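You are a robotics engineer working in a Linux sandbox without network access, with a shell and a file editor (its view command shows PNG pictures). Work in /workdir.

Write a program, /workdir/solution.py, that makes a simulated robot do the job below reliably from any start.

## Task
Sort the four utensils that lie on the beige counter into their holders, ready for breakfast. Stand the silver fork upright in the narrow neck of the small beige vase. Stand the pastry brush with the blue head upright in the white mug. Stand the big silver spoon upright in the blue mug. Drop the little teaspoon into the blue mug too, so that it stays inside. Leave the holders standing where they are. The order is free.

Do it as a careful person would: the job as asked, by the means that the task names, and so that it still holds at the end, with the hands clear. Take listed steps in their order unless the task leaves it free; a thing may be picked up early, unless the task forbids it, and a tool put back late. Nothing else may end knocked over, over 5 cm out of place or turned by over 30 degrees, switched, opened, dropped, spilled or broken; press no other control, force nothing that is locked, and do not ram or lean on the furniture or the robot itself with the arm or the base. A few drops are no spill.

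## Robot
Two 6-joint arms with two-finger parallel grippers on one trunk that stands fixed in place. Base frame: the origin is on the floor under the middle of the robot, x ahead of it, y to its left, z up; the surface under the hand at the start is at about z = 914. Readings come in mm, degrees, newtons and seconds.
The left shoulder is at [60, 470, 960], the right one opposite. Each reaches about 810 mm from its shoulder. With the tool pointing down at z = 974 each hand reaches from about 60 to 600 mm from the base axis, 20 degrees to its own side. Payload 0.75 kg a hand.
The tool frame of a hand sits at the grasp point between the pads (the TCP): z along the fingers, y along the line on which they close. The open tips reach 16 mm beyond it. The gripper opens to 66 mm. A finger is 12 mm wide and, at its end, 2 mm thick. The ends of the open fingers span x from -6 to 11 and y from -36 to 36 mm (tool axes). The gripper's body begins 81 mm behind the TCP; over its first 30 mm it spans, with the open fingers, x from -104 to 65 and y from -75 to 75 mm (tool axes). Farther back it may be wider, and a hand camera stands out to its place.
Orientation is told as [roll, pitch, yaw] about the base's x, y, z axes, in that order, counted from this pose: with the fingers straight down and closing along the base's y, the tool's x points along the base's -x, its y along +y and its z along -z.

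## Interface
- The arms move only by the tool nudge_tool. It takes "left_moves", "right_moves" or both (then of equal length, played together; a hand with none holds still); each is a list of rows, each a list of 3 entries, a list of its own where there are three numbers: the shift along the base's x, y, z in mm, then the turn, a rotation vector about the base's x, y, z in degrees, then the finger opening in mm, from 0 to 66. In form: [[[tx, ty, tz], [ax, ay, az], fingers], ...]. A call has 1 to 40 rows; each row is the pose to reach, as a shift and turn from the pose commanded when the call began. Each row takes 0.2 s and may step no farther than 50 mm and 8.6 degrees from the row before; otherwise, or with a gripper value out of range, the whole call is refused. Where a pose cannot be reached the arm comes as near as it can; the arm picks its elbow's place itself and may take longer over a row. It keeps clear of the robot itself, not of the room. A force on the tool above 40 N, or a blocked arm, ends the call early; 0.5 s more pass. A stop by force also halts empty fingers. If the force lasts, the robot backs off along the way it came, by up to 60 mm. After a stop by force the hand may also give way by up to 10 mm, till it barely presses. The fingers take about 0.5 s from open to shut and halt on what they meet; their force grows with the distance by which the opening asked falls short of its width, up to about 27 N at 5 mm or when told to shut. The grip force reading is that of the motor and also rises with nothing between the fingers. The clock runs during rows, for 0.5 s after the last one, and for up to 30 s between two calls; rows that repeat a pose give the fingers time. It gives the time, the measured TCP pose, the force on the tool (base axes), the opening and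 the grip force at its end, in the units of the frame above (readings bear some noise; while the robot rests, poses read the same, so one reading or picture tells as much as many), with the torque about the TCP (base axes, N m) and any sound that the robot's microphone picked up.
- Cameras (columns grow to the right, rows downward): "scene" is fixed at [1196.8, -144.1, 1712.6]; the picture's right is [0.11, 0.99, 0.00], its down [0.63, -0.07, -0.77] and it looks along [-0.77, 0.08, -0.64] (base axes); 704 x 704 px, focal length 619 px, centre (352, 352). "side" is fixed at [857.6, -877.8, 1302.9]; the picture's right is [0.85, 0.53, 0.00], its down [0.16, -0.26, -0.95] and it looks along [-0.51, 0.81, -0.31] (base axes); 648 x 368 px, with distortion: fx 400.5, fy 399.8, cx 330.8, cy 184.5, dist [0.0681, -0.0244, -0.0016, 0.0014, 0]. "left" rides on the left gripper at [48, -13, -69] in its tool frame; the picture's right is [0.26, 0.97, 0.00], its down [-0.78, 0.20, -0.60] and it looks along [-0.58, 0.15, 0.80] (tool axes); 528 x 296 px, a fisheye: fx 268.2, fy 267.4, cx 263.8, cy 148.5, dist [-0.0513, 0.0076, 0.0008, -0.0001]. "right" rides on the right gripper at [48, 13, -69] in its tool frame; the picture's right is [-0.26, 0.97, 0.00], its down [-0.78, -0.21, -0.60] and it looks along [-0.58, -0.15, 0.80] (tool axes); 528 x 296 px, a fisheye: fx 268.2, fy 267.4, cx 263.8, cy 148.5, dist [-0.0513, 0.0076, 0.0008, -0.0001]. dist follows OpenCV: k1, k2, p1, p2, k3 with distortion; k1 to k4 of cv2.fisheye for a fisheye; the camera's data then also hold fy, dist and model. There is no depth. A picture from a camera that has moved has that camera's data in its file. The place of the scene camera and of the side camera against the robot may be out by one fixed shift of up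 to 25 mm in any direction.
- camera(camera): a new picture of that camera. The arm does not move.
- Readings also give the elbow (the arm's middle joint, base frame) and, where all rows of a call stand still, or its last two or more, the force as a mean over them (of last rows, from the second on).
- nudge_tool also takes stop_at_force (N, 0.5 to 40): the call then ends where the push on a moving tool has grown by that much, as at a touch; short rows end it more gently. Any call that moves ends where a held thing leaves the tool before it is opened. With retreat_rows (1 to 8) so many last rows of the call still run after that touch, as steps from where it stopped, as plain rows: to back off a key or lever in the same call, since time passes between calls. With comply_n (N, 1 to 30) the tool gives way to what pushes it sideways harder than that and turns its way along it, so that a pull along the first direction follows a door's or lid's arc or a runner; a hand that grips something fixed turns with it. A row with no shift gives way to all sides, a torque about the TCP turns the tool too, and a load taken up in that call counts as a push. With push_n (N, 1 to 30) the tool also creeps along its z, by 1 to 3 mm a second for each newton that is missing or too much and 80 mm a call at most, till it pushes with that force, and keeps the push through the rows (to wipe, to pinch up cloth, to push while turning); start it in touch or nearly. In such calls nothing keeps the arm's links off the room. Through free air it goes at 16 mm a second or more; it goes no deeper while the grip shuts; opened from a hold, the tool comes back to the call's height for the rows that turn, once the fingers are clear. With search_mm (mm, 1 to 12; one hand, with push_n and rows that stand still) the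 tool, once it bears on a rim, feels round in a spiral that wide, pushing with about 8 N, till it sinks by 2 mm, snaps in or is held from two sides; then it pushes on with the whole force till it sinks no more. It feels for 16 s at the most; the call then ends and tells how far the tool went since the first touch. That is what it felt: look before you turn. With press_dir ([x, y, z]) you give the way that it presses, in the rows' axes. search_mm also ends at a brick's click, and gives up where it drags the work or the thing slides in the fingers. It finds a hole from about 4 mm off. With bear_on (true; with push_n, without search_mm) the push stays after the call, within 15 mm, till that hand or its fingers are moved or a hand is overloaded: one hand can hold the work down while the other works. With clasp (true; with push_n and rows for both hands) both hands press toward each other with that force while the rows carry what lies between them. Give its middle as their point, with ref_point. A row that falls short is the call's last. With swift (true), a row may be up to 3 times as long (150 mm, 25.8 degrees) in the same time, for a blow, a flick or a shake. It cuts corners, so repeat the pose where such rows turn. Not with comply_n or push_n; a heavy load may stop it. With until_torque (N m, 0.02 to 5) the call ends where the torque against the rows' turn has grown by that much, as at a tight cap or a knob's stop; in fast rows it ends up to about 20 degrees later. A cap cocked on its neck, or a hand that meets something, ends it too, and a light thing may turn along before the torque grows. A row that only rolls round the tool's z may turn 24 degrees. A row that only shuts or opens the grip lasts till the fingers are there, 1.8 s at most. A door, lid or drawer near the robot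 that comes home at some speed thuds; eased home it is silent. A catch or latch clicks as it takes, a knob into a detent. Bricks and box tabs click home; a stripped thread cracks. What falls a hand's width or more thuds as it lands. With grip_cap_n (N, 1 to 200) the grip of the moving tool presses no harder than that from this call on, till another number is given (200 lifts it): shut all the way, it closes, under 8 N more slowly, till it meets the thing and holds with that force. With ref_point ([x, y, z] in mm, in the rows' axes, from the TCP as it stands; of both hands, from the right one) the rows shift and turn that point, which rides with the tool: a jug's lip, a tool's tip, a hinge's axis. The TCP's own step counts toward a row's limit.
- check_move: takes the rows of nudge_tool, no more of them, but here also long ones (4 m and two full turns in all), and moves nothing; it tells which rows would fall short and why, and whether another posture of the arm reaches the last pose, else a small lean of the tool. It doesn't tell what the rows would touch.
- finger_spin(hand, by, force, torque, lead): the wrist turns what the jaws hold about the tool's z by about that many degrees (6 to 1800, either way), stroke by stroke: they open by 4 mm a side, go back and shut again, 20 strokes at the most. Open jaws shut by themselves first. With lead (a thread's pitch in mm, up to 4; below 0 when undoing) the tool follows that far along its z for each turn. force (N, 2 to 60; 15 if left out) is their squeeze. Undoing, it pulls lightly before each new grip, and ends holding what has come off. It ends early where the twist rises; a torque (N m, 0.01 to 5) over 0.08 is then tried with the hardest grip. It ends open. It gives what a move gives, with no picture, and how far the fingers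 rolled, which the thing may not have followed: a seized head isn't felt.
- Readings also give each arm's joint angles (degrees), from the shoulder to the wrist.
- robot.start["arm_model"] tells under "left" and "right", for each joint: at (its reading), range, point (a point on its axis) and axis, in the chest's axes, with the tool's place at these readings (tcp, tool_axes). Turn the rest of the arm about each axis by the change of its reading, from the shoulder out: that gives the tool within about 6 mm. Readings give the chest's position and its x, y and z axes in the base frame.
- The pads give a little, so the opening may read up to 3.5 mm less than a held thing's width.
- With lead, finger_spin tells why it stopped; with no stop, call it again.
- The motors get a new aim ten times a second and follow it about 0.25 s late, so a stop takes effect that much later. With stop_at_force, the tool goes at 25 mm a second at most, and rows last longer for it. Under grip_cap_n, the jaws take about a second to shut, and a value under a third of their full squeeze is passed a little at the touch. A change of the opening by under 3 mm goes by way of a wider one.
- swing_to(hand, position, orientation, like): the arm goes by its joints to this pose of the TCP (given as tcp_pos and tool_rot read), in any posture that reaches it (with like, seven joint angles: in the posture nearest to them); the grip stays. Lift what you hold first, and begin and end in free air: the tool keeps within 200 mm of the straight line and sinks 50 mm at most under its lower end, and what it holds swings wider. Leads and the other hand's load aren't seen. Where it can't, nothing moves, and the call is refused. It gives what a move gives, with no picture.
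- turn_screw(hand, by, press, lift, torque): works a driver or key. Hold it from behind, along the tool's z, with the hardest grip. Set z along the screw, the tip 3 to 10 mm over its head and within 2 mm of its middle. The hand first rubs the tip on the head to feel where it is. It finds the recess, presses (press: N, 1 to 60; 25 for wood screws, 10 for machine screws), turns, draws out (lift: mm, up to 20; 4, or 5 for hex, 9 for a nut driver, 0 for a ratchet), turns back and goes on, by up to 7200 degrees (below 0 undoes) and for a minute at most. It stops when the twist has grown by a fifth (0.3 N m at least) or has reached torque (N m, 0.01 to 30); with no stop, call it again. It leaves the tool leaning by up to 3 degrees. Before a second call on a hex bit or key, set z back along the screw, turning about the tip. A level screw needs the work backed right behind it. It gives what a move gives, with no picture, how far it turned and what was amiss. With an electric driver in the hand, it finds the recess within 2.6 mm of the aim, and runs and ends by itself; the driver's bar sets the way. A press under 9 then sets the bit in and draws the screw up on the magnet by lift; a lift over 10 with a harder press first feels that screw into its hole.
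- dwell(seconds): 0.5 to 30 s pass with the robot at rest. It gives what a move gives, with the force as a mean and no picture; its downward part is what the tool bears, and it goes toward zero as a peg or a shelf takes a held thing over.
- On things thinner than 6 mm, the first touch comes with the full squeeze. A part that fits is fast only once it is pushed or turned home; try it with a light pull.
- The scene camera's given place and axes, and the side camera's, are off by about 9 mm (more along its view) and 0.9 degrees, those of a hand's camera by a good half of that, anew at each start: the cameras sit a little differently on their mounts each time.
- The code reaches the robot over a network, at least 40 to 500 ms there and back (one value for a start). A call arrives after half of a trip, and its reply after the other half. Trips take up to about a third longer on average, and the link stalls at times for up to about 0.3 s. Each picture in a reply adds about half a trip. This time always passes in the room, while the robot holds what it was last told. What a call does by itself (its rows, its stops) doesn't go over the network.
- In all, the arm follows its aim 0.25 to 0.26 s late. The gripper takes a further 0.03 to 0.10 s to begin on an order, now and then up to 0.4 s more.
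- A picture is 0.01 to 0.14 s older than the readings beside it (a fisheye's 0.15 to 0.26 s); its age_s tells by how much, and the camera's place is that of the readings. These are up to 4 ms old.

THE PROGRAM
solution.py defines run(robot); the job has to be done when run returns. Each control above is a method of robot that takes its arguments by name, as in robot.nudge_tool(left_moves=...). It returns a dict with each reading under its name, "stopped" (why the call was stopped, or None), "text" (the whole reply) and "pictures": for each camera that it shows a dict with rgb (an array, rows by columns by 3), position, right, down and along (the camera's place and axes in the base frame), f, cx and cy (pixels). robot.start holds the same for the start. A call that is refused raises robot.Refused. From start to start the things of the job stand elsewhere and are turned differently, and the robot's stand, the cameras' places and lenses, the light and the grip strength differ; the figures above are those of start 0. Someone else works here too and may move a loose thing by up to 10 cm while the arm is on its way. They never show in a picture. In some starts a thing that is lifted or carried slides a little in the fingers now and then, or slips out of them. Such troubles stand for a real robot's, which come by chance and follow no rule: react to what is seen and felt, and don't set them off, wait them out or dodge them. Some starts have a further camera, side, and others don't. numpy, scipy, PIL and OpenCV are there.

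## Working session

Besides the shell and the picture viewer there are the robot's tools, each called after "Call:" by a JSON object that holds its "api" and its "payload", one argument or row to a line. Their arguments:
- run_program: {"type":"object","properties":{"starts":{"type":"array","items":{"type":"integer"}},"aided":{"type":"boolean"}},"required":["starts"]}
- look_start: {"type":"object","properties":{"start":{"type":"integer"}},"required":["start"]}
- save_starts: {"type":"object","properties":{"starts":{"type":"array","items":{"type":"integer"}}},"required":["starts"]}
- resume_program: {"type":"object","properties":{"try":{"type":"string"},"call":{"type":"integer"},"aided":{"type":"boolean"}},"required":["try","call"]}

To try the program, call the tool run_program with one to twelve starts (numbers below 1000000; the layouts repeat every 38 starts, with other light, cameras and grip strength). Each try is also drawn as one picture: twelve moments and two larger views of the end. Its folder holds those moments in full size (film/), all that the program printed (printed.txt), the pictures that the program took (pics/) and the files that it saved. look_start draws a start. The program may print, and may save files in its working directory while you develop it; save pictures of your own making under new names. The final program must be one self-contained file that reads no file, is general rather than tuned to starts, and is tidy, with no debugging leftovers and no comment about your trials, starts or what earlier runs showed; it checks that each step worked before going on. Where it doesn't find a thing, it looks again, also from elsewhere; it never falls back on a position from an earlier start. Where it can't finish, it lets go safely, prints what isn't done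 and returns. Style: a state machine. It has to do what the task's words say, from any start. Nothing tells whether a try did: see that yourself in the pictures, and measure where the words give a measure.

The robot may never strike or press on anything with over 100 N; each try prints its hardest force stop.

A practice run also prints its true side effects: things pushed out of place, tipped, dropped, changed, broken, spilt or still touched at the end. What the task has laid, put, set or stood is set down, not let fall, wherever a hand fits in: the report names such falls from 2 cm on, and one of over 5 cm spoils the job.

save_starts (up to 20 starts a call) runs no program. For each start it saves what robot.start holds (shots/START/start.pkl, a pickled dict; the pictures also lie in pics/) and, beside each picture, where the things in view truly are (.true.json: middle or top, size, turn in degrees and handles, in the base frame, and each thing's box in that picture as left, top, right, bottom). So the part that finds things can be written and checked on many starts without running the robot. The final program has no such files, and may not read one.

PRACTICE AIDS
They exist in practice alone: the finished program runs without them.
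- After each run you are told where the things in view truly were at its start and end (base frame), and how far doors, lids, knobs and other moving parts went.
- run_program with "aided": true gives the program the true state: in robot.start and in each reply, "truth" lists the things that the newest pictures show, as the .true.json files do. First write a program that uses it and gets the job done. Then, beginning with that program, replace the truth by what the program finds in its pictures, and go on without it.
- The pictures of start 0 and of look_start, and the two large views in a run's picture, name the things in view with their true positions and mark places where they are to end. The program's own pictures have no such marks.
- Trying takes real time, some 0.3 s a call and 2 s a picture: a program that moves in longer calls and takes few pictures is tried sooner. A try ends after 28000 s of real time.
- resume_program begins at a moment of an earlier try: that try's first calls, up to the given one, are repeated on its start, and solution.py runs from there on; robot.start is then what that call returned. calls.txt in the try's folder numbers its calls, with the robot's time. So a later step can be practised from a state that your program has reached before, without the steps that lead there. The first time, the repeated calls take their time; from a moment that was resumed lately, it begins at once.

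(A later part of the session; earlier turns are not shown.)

```bash
cd /workdir; sed -n 900,1450p solution.py
```

```text
@dataclass
class Table:
    """What is known of the things on the counter."""
    edge: float = 0.0
    holders: dict = field(default_factory=dict)
    handles: dict = field(default_factory=dict)
    lying: dict = field(default_factory=dict)
    standing: dict = field(default_factory=dict)

    def solids(self, *but):
        """Convex pieces that make up the holders and what stands in them."""
        solids = [place + np.r_[HOLDERS[name].body, HOLDERS[name].rim[0]]
                  for name, place in self.holders.items() if name not in but]
        for name, pose in self.standing.items():
            skin = UTENSILS[name].skin
            solids += [pose.apply(skin[abs(skin[:, 0] - middle) < 32])
                       for middle in np.arange(80, UTENSILS[name].length + 15, 45) if name not in but]
        return solids

    def has_room(self, name, place):
        """Whether a holder could stand there, beside the others."""
        return all(norm(place - self.holders[other]) > HOLDERS[name].radius + HOLDERS[other].radius - 8
                   for other in self.holders if other != name)

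    def obstacles(self, but=None, robot=()):
        posts = [TRUNK] + [(*place[:2], radius, COUNTER + top)
                           for name, place in self.holders.items() for radius, top in HOLDERS[name].posts]
        balls = [placed(Pose(self.holders[name], about(2, yaw)), HANDLE) for name, yaw in self.handles.items()]
        balls += [placed(pose, UTENSILS[name].balls)
                  for name, pose in [*self.lying.items(), *self.standing.items()] if name != but]
        return Obstacles(np.array(posts), np.concatenate(balls + list(robot) + [[[0.0, 0.0, 0.0, 0.0]]]))


@dataclass
class Obstacles:
    """Upright posts (x, y, radius, top) and balls (x, y, z, radius)."""
    posts: np.ndarray
    balls: np.ndarray

    def gap(self, balls):
        """The least distance from a set of balls (or a stack of sets) to an obstacle."""
        flat, gaps = balls.reshape(-1, 4), []
        for some in np.array_split(flat, 1 + len(flat) // 5000):
            aside = cdist(some[:, :2], self.posts[:, :2]) - self.posts[:, 2]
            over = some[:, 2:3] - self.posts[:, 3]
            to_posts = np.hypot(np.maximum(aside, 0), np.maximum(over, 0)) + np.minimum(np.maximum(aside, over), 0)
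            to_balls = cdist(some[:, :3], self.balls[:, :3]) - self.balls[:, 3]
            gaps.append(np.c_[to_posts, to_balls].min(1) - some[:, 3])
        return np.concatenate(gaps).reshape(balls.shape[:-1]).min(-1)


def headroom(balls):
    return (balls[..., 2] - balls[..., 3]).min(-1) - COUNTER


def lack(amount, wanted, least):
    """A cost that is 0 down to the wanted amount, 1 at the least and forbidding below it."""
    return np.where(amount < least, NEVER, np.clip((wanted - amount) / (wanted - least), 0, None) ** 2)


def strain(q, leeway=0.0):
    """The cost of postures near the joints' limits, the full stretch or the wrist's singularity."""
    return lack(np.minimum(q - LOWEST, HIGHEST - q).min(-1), 16.0, -leeway)


def posture_cost(hand, pose, on_tool, obstacles, wanted=25.0, least=6.0, leeway=0.0):
    """Joint angles for a stack of tool poses, and what they cost in strain and closeness."""
    q = inverse(hand, pose)
    cost = strain(q, leeway)
    usable = cost < NEVER
    if usable.any():
        balls = np.concatenate([placed(pose[usable], on_tool), arm_balls(hand, q[usable])], -2)
        cost[usable] += 3 * lack(obstacles.gap(balls), wanted, least - leeway)
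        cost[usable] += lack(headroom(balls[:, 2 * len(FINGER):]), 20.0, 5.0)
    return q, cost


def slanted(tilt, roll, facing):
    """A tool's axes in a utensil's: pointing at its face, tilted toward its foot, rolled about its length."""
    return about(0, roll) @ about(1, tilt) @ about(2, facing) @ TOOL_DOWN


def pick_poses(name, lying, options):
    """Tool poses with the fingertips on the counter, shut on the utensil."""
    shape, (station, tilt, roll, facing) = UTENSILS[name], options
    R = about(2, bearing(lying.R[:, 0])) @ slanted(tilt, roll, facing)
    spine = lying.apply(shape.spine(station))
    x, y, z = np.moveaxis(R[..., 2, :], -1, 0)
    height = 16.3 * -z + np.maximum(6.2 * x, -10.3 * x) + (shape.half_width(station) + 2) * abs(y)
    return Pose(spine + R[..., 2] * ((COUNTER + height - spine[..., 2]) / z)[..., None], R)


def above(hand, pose, height):
    """The pose raised from the counter and, higher up, drawn a little toward the shoulder."""
    return pose.shifted(height * UP + 0.25 * max(0.0, height - 30) * unit((SHOULDER[hand] - pose.p) * [1, 1, 0]))


def pick_costs(hand, name, lying, options, obstacles, leeway=0.0):
    poses, (station, tilt, roll, _) = pick_poses(name, lying, options), options
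    cost = np.max([posture_cost(hand, above(hand, poses, height), hand_balls(AJAR), obstacles, 22.0, 4.0, leeway)[1]
                   for height in (0.0, 30.0, 80.0)], axis=0)
    raised_finger = 2 * UTENSILS[name].half_width(station) * sind(roll)
    return poses, cost + (roll / 12) ** 2 + (raised_finger / 3.5) ** 2 + (tilt / 50) ** 4


def descending(name, place, stances, rise):
    """Poses of the utensil on its way into the holder, where it comes nearer to the wall as it goes down."""
    bore = HOLDERS[UTENSILS[name].holder].bore
    return leaning(name, place, stances, 1.5 + min(rise / (2.4 * bore), 1.0) * (3.5 + bore / 4), rise)


def stand_poses(name, place, held, stances, rise=0.0):
    """Tool poses that stand the utensil as it is held, and how much higher than asked the rim keeps the fingers."""
    holder, tool = HOLDERS[UTENSILS[name].holder], descending(name, place, stances, rise) @ held.inverse().spread()
    drop = np.maximum(COUNTER + holder.height + 21 - tool.p[..., 2], 0)
    return tool.shifted(drop[..., None] * UP), drop


def hover_rise(name):
    holder = HOLDERS[UTENSILS[name].holder]
    return holder.height - holder.floor + 22.0


def withdrawn(pose, distance):
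    return pose.shifted(-distance * pose.R[..., 2])


def backed_off(pose, distance):
    return pose.shifted(distance * (0.2 * UP - unit(pose.R[..., 2] * [1, 1, 0.6])))


def all_stances(name):
    return np.array([(azimuth, *stance) for azimuth in range(0, 360, 10) for stance in UTENSILS[name].stances], float).T


def stand_costs(hand, name, table, held, stances, leeway=0.0):
    """What each stance costs, for one way of holding the utensil or for a stack of them."""
    place, obstacles, top = table.holders[UTENSILS[name].holder], table.obstacles(name), hover_rise(name)
    poses, drop = stand_poses(name, place, held, stances)
    flat = Pose(poses.p.reshape(-1, 3), poses.R.reshape(-1, 3, 3))
    stages = (flat, flat.shifted(top / 2 * UP), flat.shifted(top * UP), backed_off(flat, 50.0))
    cost = np.max([posture_cost(hand, stage, hand_balls(AJAR), obstacles, 22.0, 5.0, leeway)[1] for stage in stages], 0)
    own = np.concatenate([placed(descending(name, place, stances, rise), UTENSILS[name].balls)
                          for rise in (0, 30, 60)], 1)
    gap = Obstacles(np.array([TRUNK]), obstacles.balls).gap(own)
    crowding = np.interp(gap, [-13.0, -7.0, 0.0, 7.0, 14.0], [9.0, 2.2, 1.0, 0.25, 0.0])
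    falling = lack(-drop, 0.0, (-40.0 if name == "teaspoon" else -13.0) - leeway)
    return cost.reshape(drop.shape) + stances[3] + crowding + falling


def least_stand_costs(hand, name, table, held):
    return stand_costs(hand, name, table, held, all_stances(name)).min(-1)


def neck_grips(name, stations=(0,), tilts=(0, 10, 20, 30, 40), rolls=(0, 180)):
    """Ways to take a utensil in the air, this far beyond its neck, as poses of the utensil in the tool's axes."""
    shape, (station, tilt, roll, facing) = UTENSILS[name], choices(stations, tilts, rolls, (0, 180))
    return Pose(shape.spine(shape.neck + station), slanted(tilt, roll, facing)).inverse()


def passing_costs(giver, name, table, held):
    """What it costs the other hand to take the utensil by each of the neck grips, and to stand it."""
    grips, balls, palm = neck_grips(name), hand_balls(AJAR), 2 * len(FINGER)
    taking = placed(held.spread() @ grips.inverse(), balls)[..., None, :, :]
    gaps = norm(balls[:, None, :3] - taking[..., :3]) - balls[:, None, 3] - taking[..., 3]
    closeness = lack(gaps.min((-1, -2)), 35.0, 12.0) + lack(gaps[..., palm:, palm:].min((-1, -2)), 130.0, 50.0)
    return least_stand_costs(OTHER[giver], name, table, grips) + 2 * closeness


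@dataclass
class Pick:
    cost: float
    hand: str
    option: np.ndarray


def plan_pick(name, lying, table, detours=True, retries=0):
    """The best way to pick: so that the hand can stand the utensil, else hand it over, else lay it elsewhere.

    On a retry, it is one of the nearly best ways.
    """
    neck, length, obstacles = UTENSILS[name].neck, UTENSILS[name].length, table.obstacles(name)
    tilts, rolls = (0, -10, 10, -20, 20, -30, 30, -40, 40), (0, -7, 7, -13, 13, -20, 20)
    routes = [((neck - 12, neck - 6, neck), tilts, rolls,
               lambda hand, held: least_stand_costs(hand, name, table, held)),
              ((neck - 58, neck - 50), tilts, rolls,
               lambda hand, held: 4 + passing_costs(hand, name, table, held).min(-1)),
              (np.linspace(15, length - 15, 10), (*tilts, -52, 52), (*rolls, -30, 30),
               lambda hand, held: 12.0 + 3 * retries)]
    best = Pick(NEVER, "", np.zeros(4))
    for *ranges, onward in routes if detours else routes[:1]:
        options = choices(*ranges, (0, 180))
        for hand in HANDS:
            poses, cost = pick_costs(hand, name, lying, options, obstacles)
            cost += abs(neck - options[0]) / 60 + CHANCES.uniform(0, 0.5 * retries, len(cost))
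            few = np.argsort(cost)[:min(80, (cost < best.cost).sum())]
            if len(few):
                total = cost[few] + onward(hand, poses[few].inverse() @ lying)
                if total.min() < best.cost:
                    best = Pick(total.min(), hand, options[:, few[total.argmin()]])
        if best.cost < 4:
            break
    return best


def plan_set_down(hand, name, held, table):
    """A tool pose that lays the utensil on a free spot, if possible one from which it can be stood; and how it lies."""
    shape, obstacles, count = UTENSILS[name], table.obstacles(name), 4000
    places = CHANCES.uniform([table.edge + 110, -550, -180], [720, 550, 180], (count, 3))
    level = frame(-np.cross(np.cross(held.R[:, 0], UP), held.R[:, 0]), held.R[:, 0]).T
    postures = np.concatenate([about(1, [-40, -20, 0, 0, 0, 20, 40]) @ level, TOOL_DOWN[None]])
    R = about(2, places[:, 2]) @ CHANCES.choice(postures, count)
    places[:, 2] = bearing(R @ held.R[:, 0])
    lying = lying_at(shape, nearest_rest(shape, level @ held.R))(places)
    middle = held.point(shape.spine(shape.length / 2))
    tool = Pose(on_counter(places[:, :2]) - R @ middle, R)
    lowest = np.minimum(headroom(placed(tool, hand_balls(10.0))),
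                        (tool @ held).apply(shape.skin)[..., 2].min(1) - COUNTER)
    tool = tool.shifted((1 - lowest[:, None]) * UP)
    cost = lack(obstacles.gap(placed(lying, shape.balls)), 70.0, 20.0) + (lowest / 15) ** 2
    cost += np.max([posture_cost(hand, above(hand, tool, height), hand_balls(AJAR), obstacles)[1]
                    for height in (0, 80)], 0)
    few = [k for k in np.argsort(cost)[:12] if cost[k] < NEVER]
    if not few:
        raise Halted("there is no free spot")
    best = min(few, key=lambda k: cost[k] + min(8.0, plan_pick(name, lying[k], table, False).cost))
    return tool[best], lying[best]


def plan_handover(giver, name, held, table, now):
    """Where the giver presents the utensil, and how the other hand is to hold it."""
    taker, obstacles, count = OTHER[giver], table.obstacles(name), 60000
    grips, onward = neck_grips(name), passing_costs(giver, name, table, held)
    if onward.min() >= NEVER:
        return None
    which = CHANCES.choice(np.flatnonzero(onward < NEVER), count)
    giving = Pose(CHANCES.uniform([table.edge + 90, -200, 1080], [620, 200, 1250], (count, 3)),
                  Rotation.random(count, random_state=CHANCES).as_matrix())
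    taking = giving @ held @ grips[which].inverse()
    cost = onward[which] + strain(inverse(giver, giving)) + strain(inverse(taker, taking))
    cost += (giving.p[:, 2] - 1080) / 300 + lack(giving.p[:, 0] - table.edge, 200.0, 60.0)
    cost += abs(inverse(giver, giving) - now).sum(1) / 600
    few = np.argsort(cost)[:600]
    giving, taking, cost = giving[few], taking[few], cost[few]
    carried = np.concatenate([hand_balls(AJAR), placed(held, UTENSILS[name].balls)])
    for back in (0.0, 70.0):
        cost += posture_cost(giver, withdrawn(giving, back), carried, obstacles, 70.0, 35.0)[1]
        cost += posture_cost(taker, withdrawn(taking, back), hand_balls(AJAR), obstacles, 70.0, 35.0)[1]
    best = cost.argmin()
    return (giving[best], grips[which[few[best]]]) if cost[best] < NEVER else None


def drawn_out(tool, standing):
    """The tool's poses on the way that draws a slanting utensil out of its holder, clear of rim and wall."""
    return [tool.shifted(distance * unit(standing.R[:, 0] + UP)) for distance in (60.0, 120.0)]


def following(tool, before, now):
    """The tool's pose, moved along with a utensil but not rolled with it."""
    return Pose((now @ before.inverse() @ tool).p, turn(np.degrees(np.cross(before.R[:, 0], now.R[:, 0]))) @ tool.R)


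def plan_retake(name, table):
    """Which hand takes a utensil out of its holder, at what pose, and how it holds it once the pads have squared it."""
    standing, obstacles, tilts = table.standing[name], table.obstacles(name), (0, 10, 20, 30, 40, 48)
    grips, best, least = neck_grips(name, (4, 11), tilts), None, NEVER
    for hand in HANDS:
        onward = least_stand_costs(hand, name, table, grips)
        for twist in (0, -12, 12, -24, 24):
            poses = standing @ neck_grips(name, (4, 11), tilts, (twist, twist + 180)).inverse()
            stages = (poses, withdrawn(poses, 35.0), withdrawn(poses, 70.0), *drawn_out(poses, standing))
            cost = np.max([posture_cost(hand, stage, hand_balls(AJAR), obstacles, 22.0, 7.0)[1] for stage in stages], 0)
            cost += onward + (twist / 18) ** 2
            if cost.min() < least:
                best, least = (hand, poses[cost.argmin()], grips[cost.argmin()]), cost.min()
    return best


def plan_look(hand, camera_on_tool, targets, obstacles, dislike):
    """Joint angles from which the hand's camera sees the targets; dislike(direction, distance) rates viewpoints."""
    count, middle = 3000, targets.mean(0)
    azimuth, elevation, distance, roll = CHANCES.uniform([-180, 12, 200, -25], [180, 85, 520, 25], (count, 4)).T
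    outward = cosd(elevation)[:, None] * heading(azimuth) + sind(elevation)[:, None] * UP
    axes = frame(-outward, heading(azimuth + 90)) @ about(2, roll + 180 * (np.arange(count) % 2))
    camera = Pose(middle + distance[:, None] * outward, axes)
    tool = camera @ camera_on_tool.inverse()
    cost = dislike(outward, distance) + strain(inverse(hand, tool))
    few = np.argsort(cost)[:300]
    q, closeness = posture_cost(hand, tool[few], hand_balls(WIDE), obstacles, 80.0, 40.0)
    cost = cost[few] + closeness + lack(headroom(placed(tool[few], hand_balls(WIDE))), 90.0, 50.0)
    for target in targets:
        line = target + unit(camera.p[few] - target)[:, None] * np.linspace(50, distance[few], 20).T[..., None]
        cost += 1.5 * (obstacles.gap(np.concatenate([line, np.zeros_like(line[..., :1])], -1)) < 3)
    return q[cost.argmin()] if cost.min() < NEVER else None


def plan_path(hand, start, goal, on_tool, obstacles, edge):
    """Joint angles to pass through on a clear way; None if there is none.

    It prefers the hand to be beyond x = edge, and higher than the holders, since those may be moved unseen.
    """
    ends = np.array([start, goal])
    tools = forward(hand, ends)
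    inward = unit((SHOULDER[hand] - tools.p) * [1, 1, 0])
    nodes = [ends] + [inverse(hand, tools.shifted(up * UP + back * inward))
                      for up in (0, 50, 110, 180) for back in (0, 60, 150) if up or back]
    scatter = CHANCES.normal([0, -15, 0, 0, 0, 0], [12, 15, 20, 20, 20, 20], (40, 6))
    nodes = np.concatenate(nodes + [start + CHANCES.uniform(0, 1, (40, 1)) * (goal - start) + scatter])
    nodes = nodes[(strain(nodes) < NEVER) | (np.arange(len(nodes)) < 2)]

    def gaps_and_heights(q):
        balls = robot_balls(hand, q, on_tool)
        return np.minimum(obstacles.gap(balls), headroom(balls)), headroom(balls[:, :len(on_tool)])

    def trouble(a, b):
        q = np.linspace(a, b, 8 + int(abs(b - a) @ [0.5, 0.5, 0.4, 0.15, 0.2, 0.1]))
        places, (gaps, heights) = forward(hand, q).p, gaps_and_heights(q)
        allowed = (end_gaps - 2 + 0.3 * cdist(places, tools.p)).min(1)
        if (gaps < np.minimum(allowed - 12, 10)).any():
            return NEVER
        wanted_heights = np.minimum((end_heights + 0.5 * cdist(places, tools.p)).min(1), MUG.height + 15)
        shortfalls = [25 * (np.minimum(allowed, 45) - gaps), 4 * (wanted_heights - heights), 2 * (edge - places[:, 0])]
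        return np.maximum(shortfalls, 0).max(1).sum()

    (end_gaps, end_heights), tried = gaps_and_heights(ends), set()
    lengths = 25 + norm((nodes[:, None] - nodes) * [3, 3, 2, 1, 1, 0.7])
    while True:
        total, before = dijkstra(lengths, indices=0, return_predecessors=True)
        if total[1] >= NEVER:
            return None
        way = [1]
        while way[0]:
            way.insert(0, before[way[0]])
        untried = [leg for leg in zip(way, way[1:]) if leg not in tried]
        if not untried:
            return nodes[way[1:]]
        for a, b in untried:
            lengths[a, b] = lengths[b, a] = lengths[a, b] + trouble(nodes[a], nodes[b])
            tried |= {(a, b), (b, a)}


# -------------------------------------------------------------------- motion

# Each joint sags by its load and sticks by its friction: (per metre of lever, fixed), in degrees.
SAG = np.array([[0.0, 1.2, 0.0, 4.0, 2.5, 0.0], [0.0, 0.0, 0.35, 0.0, 0.0, 0.0]])
FRICTION = np.array([[0.0, 0.5, 0.0, 1.8, 0.0, 0.0], [0.15, 0.47, 0.4, 0.1, 0.2, 0.17]])
MOST_TRIM = 1.3  # degrees
MOST_SHORT = 25.0  # mm
SHOULDER_STIFFNESS = 1.9e5  # N mm per radian


def lag(hand, q, sense):
    """How far the soft joints rest from their command, after a move in the given sense."""
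    elbow, wrist, forearm = arm_joints(hand, q)
    hand_lever = 110 * forward(hand, q).R[..., 2]
    weight = np.cross(hand_lever, -UP)
    levers = np.zeros(q.shape)
    levers[..., 1] = ((elbow + 2 * wrist + hand_lever - 3 * SHOULDER[hand]) * heading(q[..., 0])).sum(-1)
    levers[..., 3] = (weight * forearm[..., 0]).sum(-1)
    levers[..., 4] = (weight * (forearm @ about(0, q[..., 3]))[..., 1]).sum(-1)
    levers /= 1000
    return SAG[0] * levers + SAG[1] - sense * (FRICTION[0] * abs(levers) + FRICTION[1])


def row_sizes(poses, step, angle):
    """The steps between poses, in units of the longest that is allowed."""
    turned = norm(turn_vector(poses.R[1:] @ np.swapaxes(poses.R[:-1], -1, -2)))
    return np.maximum(norm(np.diff(poses.p, axis=0)) / step, turned / angle)


class Arm:
    """One arm's command, and what is known of how its joints follow it."""

    def __init__(self, hand, reading):
        self.hand, self.opening, self.full_squeeze = hand, WIDE, np.inf
        self.reset(reading)

    def reset(self, reading):
        self.q = inverse(self.hand, read_pose(reading, self.hand))
        self.sense, self.trim, self.glides = np.zeros(6), np.zeros(6), 0
        self.command = forward(self.hand, self.q - lag(self.hand, self.q, 0.0))

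    def rows(self, aims, step):
        """Commands that take the joints through the aims, slowly at the ends of each leg."""
        here, rows = self.q, [inverse(self.hand, self.command)]
        for aim in aims:
            need = max(20 * row_sizes(forward(self.hand, np.linspace(here, aim, 21)), step, 7.0).max(),
                       abs(aim - here).max() / 9)
            count = int(need) + (3 if need > 1 else 1)
            speed = np.minimum(np.minimum(np.arange(count), np.arange(count)[::-1]) + 1, 3)
            q = here + (np.cumsum(speed) / speed.sum())[:, None] * (aim - here)
            self.sense = np.where(abs(aim - here) > 0.15, np.sign(aim - here), self.sense)
            rows.extend(q - lag(self.hand, q, self.sense) - self.trim)
            here = aim
        counts = row_sizes(forward(self.hand, np.array(rows)), 42.0, 7.8).astype(int) + 1
        return np.concatenate([np.linspace(a, b, count + 1)[1:] for a, b, count in zip(rows, rows[1:], counts)])

    def surprise(self):
        return self.q - inverse(self.hand, self.command) - lag(self.hand, self.q, self.sense)

    def learn_trim(self):
        self.trim = np.where(self.sense != 0, np.clip(self.surprise(), -MOST_TRIM, MOST_TRIM), self.trim)

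    def learn_command(self):
        """The command is known only by reckoning; a long move in free air shows where it really is."""
        self.glides += 1
        gain = max(0.8 / self.glides, 0.15)
        self.command = forward(self.hand, inverse(self.hand, self.command) + gain * self.surprise())
        self.learn_trim()


class Body:
    """The robot's arms and cameras, with all poses corrected by the calibration."""

    def __init__(self, robot):
        self.robot, self.reading = robot, robot.start
        self.calibration = Calibration(robot.start)
        self.arms = {hand: Arm(hand, robot.start) for hand in HANDS}

    def joints(self, hand):
        return self.arms[hand].q + self.calibration.offsets(hand)

    def tool(self, hand):
        return forward(hand, self.joints(hand))

    def width(self, hand):
        return self.reading[f"{hand}_grip_width"]

    def squeeze(self, hand):
        return self.reading[f"{hand}_grip_force"]

    def holds(self, hand):
        """A thing that lies flat between the pads shows only in the grip's force."""
        arm = self.arms[hand]
        return arm.opening == 0 and (self.width(hand) > 0.8 or self.squeeze(hand) > 0.86 * arm.full_squeeze)

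    def balls(self, hand):
        return robot_balls(hand, self.joints(hand), hand_balls(self.width(hand)))

    def gap_to_other(self, hand, pose):
        """How far this arm would be from the other one, with its tool at the pose."""
        own, other = robot_balls(hand, inverse(hand, pose), hand_balls(AJAR)), self.balls(OTHER[hand])
        return (cdist(own[:, :3], other[:, :3]) - own[:, 3:] - other[:, 3]).min()

    def view(self, camera, picture):
        view = View(camera, picture)
        view.robot = np.concatenate([self.balls(hand) for hand in HANDS if hand != camera])
        if camera in HANDS:
            view.joints = inverse(camera, view.stated @ self.calibration.mount[camera].inverse())
        view.pose = self.calibration.camera_pose(view)
        return view

    def look(self, *cameras):
        return [self.view(camera, self.robot.camera(camera=camera)["pictures"][camera]) for camera in cameras]

    def learn(self, views):
        """Improve the calibration by these views, and bring their poses up to date."""
        for view in views:
            if view.name in HANDS:
                self.calibration.learn(view)
        for view in views:
            view.pose = self.calibration.camera_pose(view)

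    def play(self, rows):
        """Send each arm through its rows of commanded joint angles, and let it come to rest."""
        arms = [self.arms[hand] for hand in rows]
        count, done = max(map(len, rows.values())) + 2, 0
        poses = {hand: forward(hand, q[np.minimum(np.arange(count), len(q) - 1)]) for hand, q in rows.items()}
        while done < count:
            turns = {arm.hand: turn_vector(poses[arm.hand].R[done:done + 40] @ arm.command.R.T) for arm in arms}
            length = min(int(np.argmax(np.r_[norm(turned) > 165, True])) for turned in turns.values())
            moves = {f"{arm.hand}_moves": [[(p - arm.command.p).tolist(), turned.tolist(), arm.opening] for p, turned
                                           in zip(poses[arm.hand].p[done:], turns[arm.hand][:length])] for arm in arms}
            try:
                self.reading = self.robot.nudge_tool(**moves)
            except self.robot.Refused as refusal:
                raise Halted(f"refused: {refusal}")
            done += length
            for hand, arm in self.arms.items():
                arm.q = inverse(hand, read_pose(self.reading, hand))
                arm.command = poses[hand][done - 1] if hand in rows else arm.command
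            if self.reading["stopped"]:
                for arm in arms:
                    arm.reset(self.reading)
                    if "left the tool" in str(self.reading["stopped"]):
                        arm.full_squeeze = np.inf
                raise Halted(self.reading["stopped"])

    def check_arrival(self, hand, pose):
        """An arm that is far from where it was sent may be pressing on something: let up, and end the move."""
        if norm(self.tool(hand).p - pose.p) > MOST_SHORT:
            self.relax(hand)
            self.arms[hand].reset(self.reading)
            raise Halted("the arm fell short")

    def glide(self, ways):
        """Move through free air, each hand by way of its list of joint angles."""
        far = [hand for hand, way in ways.items() if abs(way[-1] - self.joints(hand)).max() > 20]
        for hand in far:
            self.arms[hand].trim = np.zeros(6)
        self.play({hand: self.arms[hand].rows(way - self.calibration.offsets(hand), 34.0)
                   for hand, way in ways.items()})
        for hand, way in ways.items():
            self.check_arrival(hand, forward(hand, way[-1]))
        for hand in far:
            self.arms[hand].learn_command()

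    def nudge(self, hand, pose):
        """A short, slow move that may end in touch with something."""
        q = inverse(hand, pose)
        if (np.maximum(LOWEST - q, q - HIGHEST) > 9).any() or norm(forward(hand, q).p - pose.p) > 1:
            raise Halted("a pose is out of reach")
        if abs(q - self.joints(hand)).max() > 42:
            raise Halted("a short move would swing the arm")
        self.play({hand: self.arms[hand].rows([q - self.calibration.offsets(hand)], 12.0)})

    def reach(self, hand, pose, tolerance, tries):
        """A short move in free air, repeated till the tool is within the tolerance."""
        for _ in range(tries):
            if self.tool(hand).distance(pose) < tolerance:
                break
            self.nudge(hand, pose)
            self.check_arrival(hand, pose)
            self.arms[hand].learn_trim()

    def touch_down(self, hand, pose, press=0.0):
        """Come down on a pose by the shoulder alone, while friction keeps the other joints on aim; press in newtons."""
        arm, lever = self.arms[hand], norm((pose.p - SHOULDER[hand])[:2])
        per_mm = np.array([0.0, -np.degrees(1 / lever), 0.0, 0.0, 0.0, 0.0])
        self.reach(hand, forward(hand, inverse(hand, pose) + 14 * per_mm), 2.5, 3)
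        for height in (5.0, -2.0 - press * lever ** 2 / SHOULDER_STIFFNESS):
            arm.sense = np.zeros(6)
            self.play({hand: arm.rows([arm.q + (pose.p[2] + height - self.tool(hand).p[2]) * per_mm], 12.0)})
            if height > 0:
                arm.learn_trim()

    def relax(self, hand):
        """Stop pressing on anything."""
        arm = self.arms[hand]
        arm.sense = np.zeros(6)
        self.play({hand: arm.rows([arm.q], 12.0)})

    def grip(self, hand, opening):
        arm = self.arms[hand]
        arm.opening = opening
        self.play({hand: np.tile(inverse(hand, arm.command), (2, 1))})
        if self.width(hand) > 0.8:
            arm.full_squeeze = np.inf if opening else self.squeeze(hand)


# ------------------------------------------------------------------- the job
```

```bash
cd /workdir; sed -n 1450,1730p solution.py
```

```text
# ------------------------------------------------------------------- the job

SURVEY = np.array([[46, 30, 38, -59, 96, -147], [25, 28, 37, 45, 66, 78], [38, 11, 62, 10, 47, 131],
                   [-1, 9, 56, 41, 87, 94], [9, -14, 107, 60, 59, 117]], float)
MIRROR = np.array([-1, 1, 1, -1, 1, -1])
CLEAR_HOLDER, CLEAR_LYING, CLEAR_HELD, CLEAR_STANDING = 0.32, 0.44, 0.25, 0.3
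FAMILIAR = 0.72  # a thing that is where it was expected need only be this part as clear
LEEWAY = 5.0  # a plan is kept while it oversteps its margins by less than this
MOST_LEAN = {"brush": 24.0, "spoon": 27.0}  # a mug is wide enough to let these slide to more of a slant
MOST_VISITS, MOST_SEARCHES, MOST_RETAKES = 15, 4, 3


class Job:
    """A state machine: each state is a method that returns the next state."""

    def __init__(self, robot):
        self.body, self.table = Body(robot), Table()
        self.name = self.hand = self.held = self.option = None
        self.visits, self.searches, self.misses, self.reviewed = Counter(), Counter(), 0, False
        self.stances = {name: all_stances(name)[:, 0] for name in UTENSILS}
        self.unseen, self.tumbled, self.abandoned = set(), set(), set()

    def run(self):
        state = self.survey
        while state:
            self.visits[state.__name__, self.name] += 1
            stuck = self.visits[state.__name__, self.name] > MOST_VISITS
            if stuck and state not in (self.choose, self.inspect, self.search):
                state = self.give_up
            try:
                state = state()
            except Halted as reason:
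                print(f"Interrupted in {state.__name__}: {reason}")
                state = self.recover

    # ---- moving

    def obstacles(self, hand):
        other = [self.body.balls(OTHER[hand])]
        if self.held is not None and hand != self.hand:
            other.append(placed(self.body.tool(self.hand) @ self.held, UTENSILS[self.name].balls))
        return self.table.obstacles(robot=other)

    def travel(self, hand, goal):
        on_tool, edge = hand_balls(max(self.body.width(hand), self.body.arms[hand].opening)), 0.0
        if self.held is not None and hand == self.hand:
            on_tool = np.concatenate([on_tool, placed(self.held, UTENSILS[self.name].balls)])
            edge = self.table.edge + 80
        for _ in range(3):
            way = plan_path(hand, self.body.joints(hand), goal, on_tool, self.obstacles(hand), edge)
            if way is not None:
                return self.body.glide({hand: way})
        raise Halted("no clear way")

    def go_home(self, *hands):
        for hand in hands:
            if abs(self.body.joints(hand) - HOME).max() > 8:
                self.travel(hand, HOME)

    def look_at(self, hand, targets, dislike):
        """Bring a free hand's camera to where it sees the targets; False if there is no such place."""
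        self.body.arms[hand].opening = WIDE
        camera = self.body.calibration.camera_on_tool(hand)
        goal = plan_look(hand, camera, targets, self.obstacles(hand), dislike)
        if goal is not None:
            self.travel(hand, goal)
        return goal is not None

    def look_from_side(self, hand, targets, across):
        """Bring a free hand's camera to see the targets from a little above, and at a slant to a direction."""
        self.look_at(hand, targets, lambda outward, distance: ((distance - 250) / 150) ** 2
                     + ((abs(outward @ across) - 0.75) / 0.3) ** 2 + ((outward[:, 2] - 0.35) / 0.3) ** 2)

    def look_at_standing(self, hand, name):
        shape, pose = UTENSILS[name], self.table.standing[name]
        self.look_from_side(hand, pose.apply(shape.spine(shape.length * np.array([0.75, 1.0]))), pose.R[:, 2])

    # ---- seeing

    def around(self, place, reach, step):
        return Chart(step, (max(place[0] - reach, self.table.edge + 15), place[1] - reach), place[:2] + reach)

    def whole_counter(self, step):
        return Chart(step, (self.table.edge + 15, -750.0), (930.0, 750.0))

    def place(self, name):
        """Where the utensil's holder stands."""
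        return self.table.holders[UTENSILS[name].holder]

    def not_standing(self):
        """The utensils that haven't been seen to stand in their holders."""
        return [name for name in UTENSILS if name not in self.table.standing or name in self.unseen]

    def slanting(self):
        """The utensils that are in their holders, but not upright."""
        return [name for name, most in MOST_LEAN.items()
                if name not in self.not_standing() and self.stances[name][1] > most]

    def note_holder(self, name, place, views):
        """Record where a holder stands; True if that is news."""
        table, before = self.table, self.table.holders.get(name)
        table.holders[name] = place
        for utensil in table.standing:
            if UTENSILS[utensil].holder == name and before is not None:
                table.standing[utensil] = table.standing[utensil].shifted(place - before)
        moved = before is None or norm(place - before) > 12
        if moved and HOLDERS[name] is MUG:
            table.handles[name] = find_handle(views, place, table.solids())
        return moved

    def track_holders(self, views):
        """Bring the holders' places up to date; gives the names of those seen and of those that moved."""
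        seen, moved = set(), set()
        for name, place in list(self.table.holders.items()):
            solids, least = self.table.solids(name), FAMILIAR * CLEAR_HOLDER
            found = fit_holder(name, views, place[:2], solids)
            if found.quality < CLEAR_HOLDER and found.seen > 0.4:
                elsewhere = find_holder(name, views, self.around(place, 170, 2.0), solids)
                if elsewhere.quality > CLEAR_HOLDER and self.table.has_room(name, elsewhere.pose.p):
                    found = elsewhere
            if found.quality > least and found.seen > 0.4:
                seen.add(name)
                if self.note_holder(name, found.pose.p, views):
                    moved.add(name)
        return seen, moved

    def find_missing(self, views):
        table = self.table
        for name in HOLDERS:
            if name not in table.holders:
                found = find_holder(name, views, self.whole_counter(2.0), table.solids())
                if found.quality > CLEAR_HOLDER and table.has_room(name, found.pose.p):
                    self.note_holder(name, found.pose.p, views)
        names = [name for name in self.not_standing() if name not in table.lying]
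        if names:
            found = find_lying(names, views, self.whole_counter(3.0), table.solids(), table.lying, self.tumbled)
            for name in names:
                if found[name].quality > CLEAR_LYING and found[name].seen > 0.7:
                    table.lying[name] = found[name].pose

    def see_lying(self, views):
        """Measure the utensil where it was last seen; tells how clearly it is there."""
        name, lying = self.name, self.table.lying[self.name]
        roll = nearest_rest(UTENSILS[name], lying.R)
        found = fit_lying(name, views, place_of(name, lying), self.table.solids(), roll)
        if found.quality > FAMILIAR * CLEAR_LYING:
            self.table.lying[self.name] = found.pose
        return found.quality

    def see_held(self, views):
        """Measure how the utensil sits in the fingers now; False if it isn't seen."""
        name, tool, favour = self.name, self.body.tool(self.hand), {0: 0.08}
        if (self.body.width(self.hand) < 1.4 * UTENSILS[name].thickness) == (abs(self.held.R[1, 1]) > 0.7):
            favour = {0: 0.0, -90: 0.0, 90: 0.0}
        if self.visits["grasp", name] + self.visits["retake", name] > 1:
            favour[180] = 0.0
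        place, solids = self.place(name), self.table.solids(UTENSILS[name].holder)
        fits = {roll: fit_held(name, views, tool, rolled(name, self.held, roll), place, solids) for roll in favour}
        found = fits[max(fits, key=lambda roll: fits[roll].quality + favour[roll])]
        if found.quality > CLEAR_HELD:
            self.held = found.pose
        return found.quality > CLEAR_HELD

    def see_standing(self, name, views):
        """Note whether the utensil stands in its holder, unless the views don't tell."""
        solids = self.table.solids(name, UTENSILS[name].holder)
        found = fit_standing(name, views, self.place(name), solids, self.stances[name])
        if found.seen > 0.4 and found.quality > CLEAR_STANDING:
            self.table.standing[name], self.stances[name] = found.pose, found.values
            self.table.lying.pop(name, None)
            self.unseen.discard(name)
        elif found.seen > 0.4 and found.quality < FAMILIAR * CLEAR_STANDING:
            self.unseen.add(name)

    # ---- states

    def survey(self):
        """Look at the counter from several postures, which also calibrates arms and cameras."""
        body = self.body
        views = [body.view(camera, body.robot.start["pictures"][camera]) for camera in ("scene", *HANDS)]
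        self.table.edge = counter_edge(views[0])
        body.calibration.set_reference(views.pop(0))
        for right, left in zip(SURVEY, np.roll(SURVEY, 2, 0) * MIRROR):
            body.glide({"right": right[None], "left": left[None]})
            views += body.look(*HANDS)
        body.glide({hand: HOME[None] for hand in HANDS})
        views += body.look("scene")
        body.learn(views)
        self.table.edge = counter_edge(views[-1])
        self.find_missing(views)
        return self.choose

    def choose(self):
        """Look for what is missing, put right what slants, or take the next utensil that can be picked."""
        table, self.name = self.table, None
        left = [name for name in self.not_standing() if name not in self.abandoned]
        missing = {shape.holder for shape in UTENSILS.values()} - set(table.holders) | set(left) - set(table.lying)
        if any(self.searches[name] < MOST_SEARCHES for name in missing):
            self.tumbled.update(name for name in missing if self.searches[name])
            self.searches.update(missing)
            return self.inspect if self.unseen else self.search
        for name in self.slanting():
            alone = [UTENSILS[other].holder for other in table.standing].count(UTENSILS[name].holder) == 1
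            if alone and name not in self.abandoned and self.visits["retake", name] < MOST_RETAKES:
                self.name = name
                return self.retake
        for name in left:
            if name in table.lying and UTENSILS[name].holder in table.holders:
                pick = plan_pick(name, table.lying[name], table, retries=max(0, self.visits["approach", name] - 1))
                if pick.cost < NEVER:
                    self.name, self.hand, self.option = name, pick.hand, pick.option
                    return self.approach
        return self.report if self.reviewed else self.review

    def inspect(self):
        """Look from the side at each utensil that should stand in its holder but wasn't seen there."""
        self.go_home(*HANDS)
        for name, hand in itertools.product(sorted(self.unseen), HANDS):
            if name in self.unseen:
                self.look_at_standing(hand, name)
                views = self.body.look("scene", hand)
                self.track_holders(views)
                self.see_standing(name, views)
                self.go_home(hand)
        return self.search if self.unseen else self.choose

    def search(self):
        """Look over the counter from new places for whatever isn't found."""
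        self.go_home(*HANDS)
        views = self.body.look("scene")
        for hand in HANDS:
            for y in (40.0, 330.0):
                spot = on_counter(CHANCES.normal([520.0, y * SIDE[hand]], 50.0))
                if self.look_at(hand, spot[None], lambda outward, far: abs(far - 400) / 100 - 3 * outward[:, 2]):
                    views += self.body.look(hand)
            self.go_home(hand)
        self.body.learn(views)
        self.track_holders(views)
        self.find_missing(views)
        return self.choose

    def take(self, hand, pose):
        """Note that the hand has shut on the utensil, which was at this pose; the pads centre it."""
        held = self.body.tool(hand).inverse() @ pose
        self.hand, self.held = hand, held.shifted(between_pads(self.name, held) * [0, -1, 0])

    def pick_pose(self):
        return pick_poses(self.name, self.table.lying[self.name], self.option[:, None])[0]

    def approach(self):
        """Hover over the utensil and make sure that it and the holders are still where they were."""
        body, table, name, hand = self.body, self.table, self.name, self.hand
        self.reviewed = False
        self.go_home(OTHER[hand])
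        body.arms[hand].opening = AJAR
        self.travel(hand, inverse(hand, above(hand, self.pick_pose(), 80.0)))
        views = body.look("scene", hand)
        body.learn(views)
        _, moved = self.track_holders(views)
        before, quality = table.lying[name], self.see_lying(views)
        others = {other: pose for other, pose in table.lying.items() if other != name}
        nearby = self.around(place_of(name, before), 220, 3.0)
        found = find_lying([name], views, nearby, table.solids(), others, self.tumbled)[name]
        if found.quality > max(CLEAR_LYING, quality + 0.05):
            table.lying[name] = found.pose
        elif quality < FAMILIAR * CLEAR_LYING:
            del table.lying[name]
            return self.choose
        cost = pick_costs(hand, name, table.lying[name], self.option[:, None], table.obstacles(name), LEEWAY)[1][0]
        if moved or cost >= NEVER or norm(table.lying[name].p - before.p) > 15:
            return self.choose
        return self.grasp

    def grasp(self):
        """Look once more from just above, go down astride the utensil, shut and lift."""
        body, table, name, hand = self.body, self.table, self.name, self.hand
        body.reach(hand, above(hand, self.pick_pose(), 28.0), 4.0, 2)
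        views, planned = body.look("scene", hand), self.pick_pose()
        there, pose = self.see_lying(views) > FAMILIAR * CLEAR_LYING, self.pick_pose()
        if not there or norm(pose.p - planned.p) > 15 or self.track_holders(views[:1])[1]:
            body.reach(hand, above(hand, planned, 80.0), 10.0, 2)
```

```bash
cd /workdir; sed -n 1730,2000p solution.py
```

```text
            body.reach(hand, above(hand, planned, 80.0), 10.0, 2)
            return self.approach
        body.arms[hand].opening = 2 * float(UTENSILS[name].half_width(self.option[0])) + 20
        body.touch_down(hand, pose, 2.2 + abs(self.option[2]) / 8)
        body.grip(hand, 0.0)
        self.tumbled.add(name)
        if not body.holds(hand):
            body.grip(hand, AJAR)
            body.reach(hand, above(hand, pose, 80.0), 10.0, 2)
            return self.approach
        self.take(hand, table.lying.pop(name))
        table.standing.pop(name, None)
        self.unseen.discard(name)
        self.searches[name] = 0
        body.reach(hand, above(hand, pose, 30.0), 10.0, 1)
        body.reach(hand, above(hand, pose, 80.0), 10.0, 2)
        return self.route

    def route(self):
        """Decide how the utensil in the fingers gets to its holder."""
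        name, hand = self.name, self.hand
        if not self.body.holds(hand):
            return self.recover
        if name in self.abandoned:
            return self.set_down
        stances = all_stances(name)
        cost = stand_costs(hand, name, self.table, self.held, stances)
        if cost.min() < NEVER:
            postures = inverse(hand, stand_poses(name, self.place(name), self.held, stances)[0])
            self.stances[name] = stances[:, np.argmin(cost + abs(postures - self.body.joints(hand)).sum(1) / 1500)]
            return self.carry
        if self.held.inverse().p[0] < UTENSILS[name].neck - 38:
            return self.hand_over
        return self.set_down

    def hand_over(self):
        """Pass the utensil in the air to the other hand, which takes it by the neck."""
        body, name, giver, taker = self.body, self.name, self.hand, OTHER[self.hand]
        shape = UTENSILS[name]
        plan = plan_handover(giver, name, self.held, self.table, body.joints(giver))
        if plan is None:
            return self.set_down
        giving, grip = plan
        self.travel(giver, inverse(giver, giving))
        body.arms[taker].opening = AJAR

        def taking():
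            return body.tool(giver) @ self.held @ grip.inverse()

        self.travel(taker, inverse(taker, withdrawn(taking(), 70.0)))
        for distance in (70.0, 30.0):
            body.reach(taker, withdrawn(taking(), distance), 4.0, 2)
            if not self.see_held(body.look("scene", taker)) or self.held.inverse().p[0] > shape.neck - 28:
                body.reach(taker, withdrawn(taking(), 70.0), 10.0, 1)
                return self.set_down
        for _ in range(3):
            body.reach(taker, taking(), 2.5, 3)
            body.relax(taker)
            body.grip(taker, 0.0)
            if body.width(taker) < 2 * shape.half_width(shape.neck) + 2.0:
                break
            body.grip(taker, AJAR)
            self.held = self.held.shifted(-6 * self.held.R[:, 0])
        if not body.holds(taker):
            body.grip(taker, AJAR)
            body.reach(taker, withdrawn(taking(), 70.0), 10.0, 1)
            return self.set_down
        body.relax(giver)
        self.take(taker, body.tool(giver) @ self.held)
        body.grip(giver, AJAR)
        body.reach(giver, withdrawn(body.tool(giver), 70.0), 10.0, 1)
        self.go_home(giver)
        return self.route

    def set_down(self):
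        """Lay the utensil on a free spot, to pick it anew."""
        body, name, hand = self.body, self.name, self.hand
        self.go_home(OTHER[hand])
        pose, lying = plan_set_down(hand, name, self.held, self.table)
        self.travel(hand, inverse(hand, above(hand, pose, 80.0)))
        body.touch_down(hand, pose)
        body.relax(hand)
        body.grip(hand, AJAR)
        self.table.lying[name], self.held = lying, None
        body.reach(hand, above(hand, pose, 80.0), 10.0, 2)
        return self.choose

    def stand_pose(self, rise):
        """The tool's pose with the utensil's foot so far over the holder's floor."""
        return stand_poses(self.name, self.place(self.name), self.held, self.stances[self.name][:, None], rise)[0][0]

    def carry(self):
        """Bring the utensil upright over its holder."""
        name, hand = self.name, self.hand
        self.go_home(OTHER[hand])
        goals = [inverse(hand, self.stand_pose(hover_rise(name) + extra)) for extra in (45.0, 30.0, 15.0, 0.0)]
        self.travel(hand, next((goal for goal in goals if strain(goal) < NEVER), goals[-1]))
        return self.watch

    def watch(self):
        """Bring the other hand's camera to where it sees the utensil and the holder's mouth."""
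        tool = self.body.tool(self.hand)
        foot = tool.point(self.held.p)
        self.look_from_side(OTHER[self.hand], np.array([foot - 50 * UP, foot, tool.p + 25 * UP]), tool.R[:, 1])
        return self.aim

    def sight_line_up(self):
        """Look at utensil and holder; True if both are seen."""
        views = self.body.look("scene", OTHER[self.hand])
        seen, _ = self.track_holders(views)
        return self.see_held(views) and UTENSILS[self.name].holder in seen

    def off_line(self, rise):
        """How far the tool is beside or turned from where it should be, with the stance eased if need be."""
        changes = choices((0, -6, 6), (0, -2, 3), (0, -12, 12), (0,))
        stances = self.stances[self.name][:, None] + changes
        cost = stand_costs(self.hand, self.name, self.table, self.held, stances, LEEWAY) + 2 * (changes != 0).sum(0)
        if cost.min() >= NEVER:
            return NEVER
        self.stances[self.name] = stances[:, cost.argmin()]
        wanted, tool = self.stand_pose(rise), self.body.tool(self.hand)
        return max(norm((wanted.p - tool.p)[:2]), 1.5 * norm(turn_vector(wanted.R @ tool.R.T)))

    def aim(self):
        """Line the utensil's foot up with the holder's mouth."""
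        body, top = self.body, hover_rise(self.name)
        if not body.holds(self.hand):
            return self.recover
        if not self.sight_line_up():
            self.misses += 1
            return self.watch if self.misses % 3 else self.set_down
        if self.off_line(top) > 45 or body.gap_to_other(self.hand, self.stand_pose(top)) < 20:
            return self.route
        body.reach(self.hand, self.stand_pose(top), 4.0, 3)
        return self.lower

    def lower(self):
        """Go down into the holder, and check on the way that the foot is inside."""
        body, hand, top = self.body, self.hand, hover_rise(self.name)
        stages = ((top - 15, 3.0, True), (top - 17, 3.0, False), (top - 45, 4.0, False), (30.0, 3.0, True))
        for rise, tolerance, check in stages:
            body.reach(hand, self.stand_pose(rise), tolerance, 3)
            if check and (not self.sight_line_up() and rise > 30 or self.off_line(rise) > 16):
                body.reach(hand, body.tool(hand).shifted((top - rise) * UP), 10.0, 2)
                return self.aim
        body.touch_down(hand, self.stand_pose(0.0))
        if body.tool(hand).p[2] > self.stand_pose(0.0).p[2] + 18:
            body.relax(hand)
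            return self.recover
        return self.release

    def release(self):
        """Let the utensil settle between barely parted fingers, then open them and back off."""
        body, name, hand = self.body, self.name, self.hand
        self.table.standing[name], self.held = leaning(name, self.place(name), self.stances[name]), None
        self.unseen.add(name)
        body.relax(hand)
        body.grip(hand, body.width(hand) + 6.0)
        body.grip(hand, AJAR)
        body.reach(hand, backed_off(body.tool(hand), 50.0), 10.0, 2)
        return self.verify

    def verify(self):
        """See that the utensil stands in its holder."""
        views = self.body.look("scene", *HANDS)
        self.track_holders(views)
        self.see_standing(self.name, views)
        return self.choose

    def retake(self):
        """Take a slanting utensil by its neck and draw it out of its holder, to stand it anew."""
        body, table, name = self.body, self.table, self.name
        plan, before = plan_retake(name, table), table.standing[name]
        if plan is None:
            return self.choose
        hand, planned, grip = plan
        self.reviewed, pose = False, planned
        self.go_home(*HANDS)
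        body.arms[hand].opening = AJAR
        self.travel(hand, inverse(hand, withdrawn(pose, 70.0)))
        self.look_at_standing(OTHER[hand], name)
        for distance, cameras in ((35.0, HANDS), (0.0, [hand])):
            views = body.look("scene", *cameras)
            self.track_holders(views)
            self.see_standing(name, views)
            self.go_home(OTHER[hand])
            pose = following(planned, before, table.standing[name])
            if name not in self.slanting() or pose.distance(planned) > 20:
                body.reach(hand, withdrawn(planned, 70.0), 10.0, 1)
                return self.choose
            body.reach(hand, withdrawn(pose, distance), 2.5, 3)
        body.relax(hand)
        body.grip(hand, 0.0)
        if not body.holds(hand):
            body.grip(hand, AJAR)
            body.reach(hand, withdrawn(pose, 70.0), 10.0, 1)
            return self.verify
        self.hand, self.held = hand, grip
        for pose in drawn_out(body.tool(hand), table.standing.pop(name)):
            body.reach(hand, pose, 10.0, 2)
        return self.route

    def foot_over_holder(self):
        """How high the held utensil's foot is over its holder's rim; infinite if it is beside the holder."""
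        holder = HOLDERS[UTENSILS[self.name].holder]
        foot = self.body.tool(self.hand).point(self.held.p) - self.place(self.name)
        return foot[2] - holder.height if norm(foot[:2]) < holder.radius else np.inf

    def recover(self):
        """After a stop or a slip: get clear, and go on with the utensil if it is still in the fingers."""
        body = self.body
        if self.held is not None:
            body.grip(self.hand, 0.0)
            height = self.foot_over_holder()
            if not body.holds(self.hand):
                if height < 80:
                    return self.release
                self.held = None
            elif height < 15:
                body.reach(self.hand, body.tool(self.hand).shifted((20 - height) * UP), 10.0, 2)
        for hand in HANDS:
            if self.held is None or hand != self.hand:
                body.grip(hand, AJAR)
            tool = body.tool(hand)
            if headroom(placed(tool, hand_balls(AJAR))) < 60:
                body.reach(hand, above(hand, tool, 60.0), 15.0, 1)
        if self.held is not None:
            return self.route
        return self.choose if self.table.holders else self.survey

    def give_up(self):
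        """Leave what has failed too often; a utensil in the fingers is laid on the counter."""
        if self.name is None or self.name in self.abandoned:
            return self.report
        self.abandoned.add(self.name)
        self.visits.clear()
        return self.choose if self.held is None else self.set_down

    def review(self):
        """With both hands clear, see that everything still stands in its holder."""
        self.go_home(*HANDS)
        views = self.body.look("scene", *HANDS)
        self.track_holders(views)
        for name in self.table.standing:
            self.see_standing(name, views)
        self.reviewed = True
        return self.choose

    def report(self):
        for name in self.not_standing():
            print(f"Not done: the {name} is not seen in the {UTENSILS[name].holder}.")
        for name in self.slanting():
            print(f"The {name} is in the {UTENSILS[name].holder}, but leans by {self.stances[name][1]:.0f} degrees.")


def run(robot):
    Job(robot).run()
```

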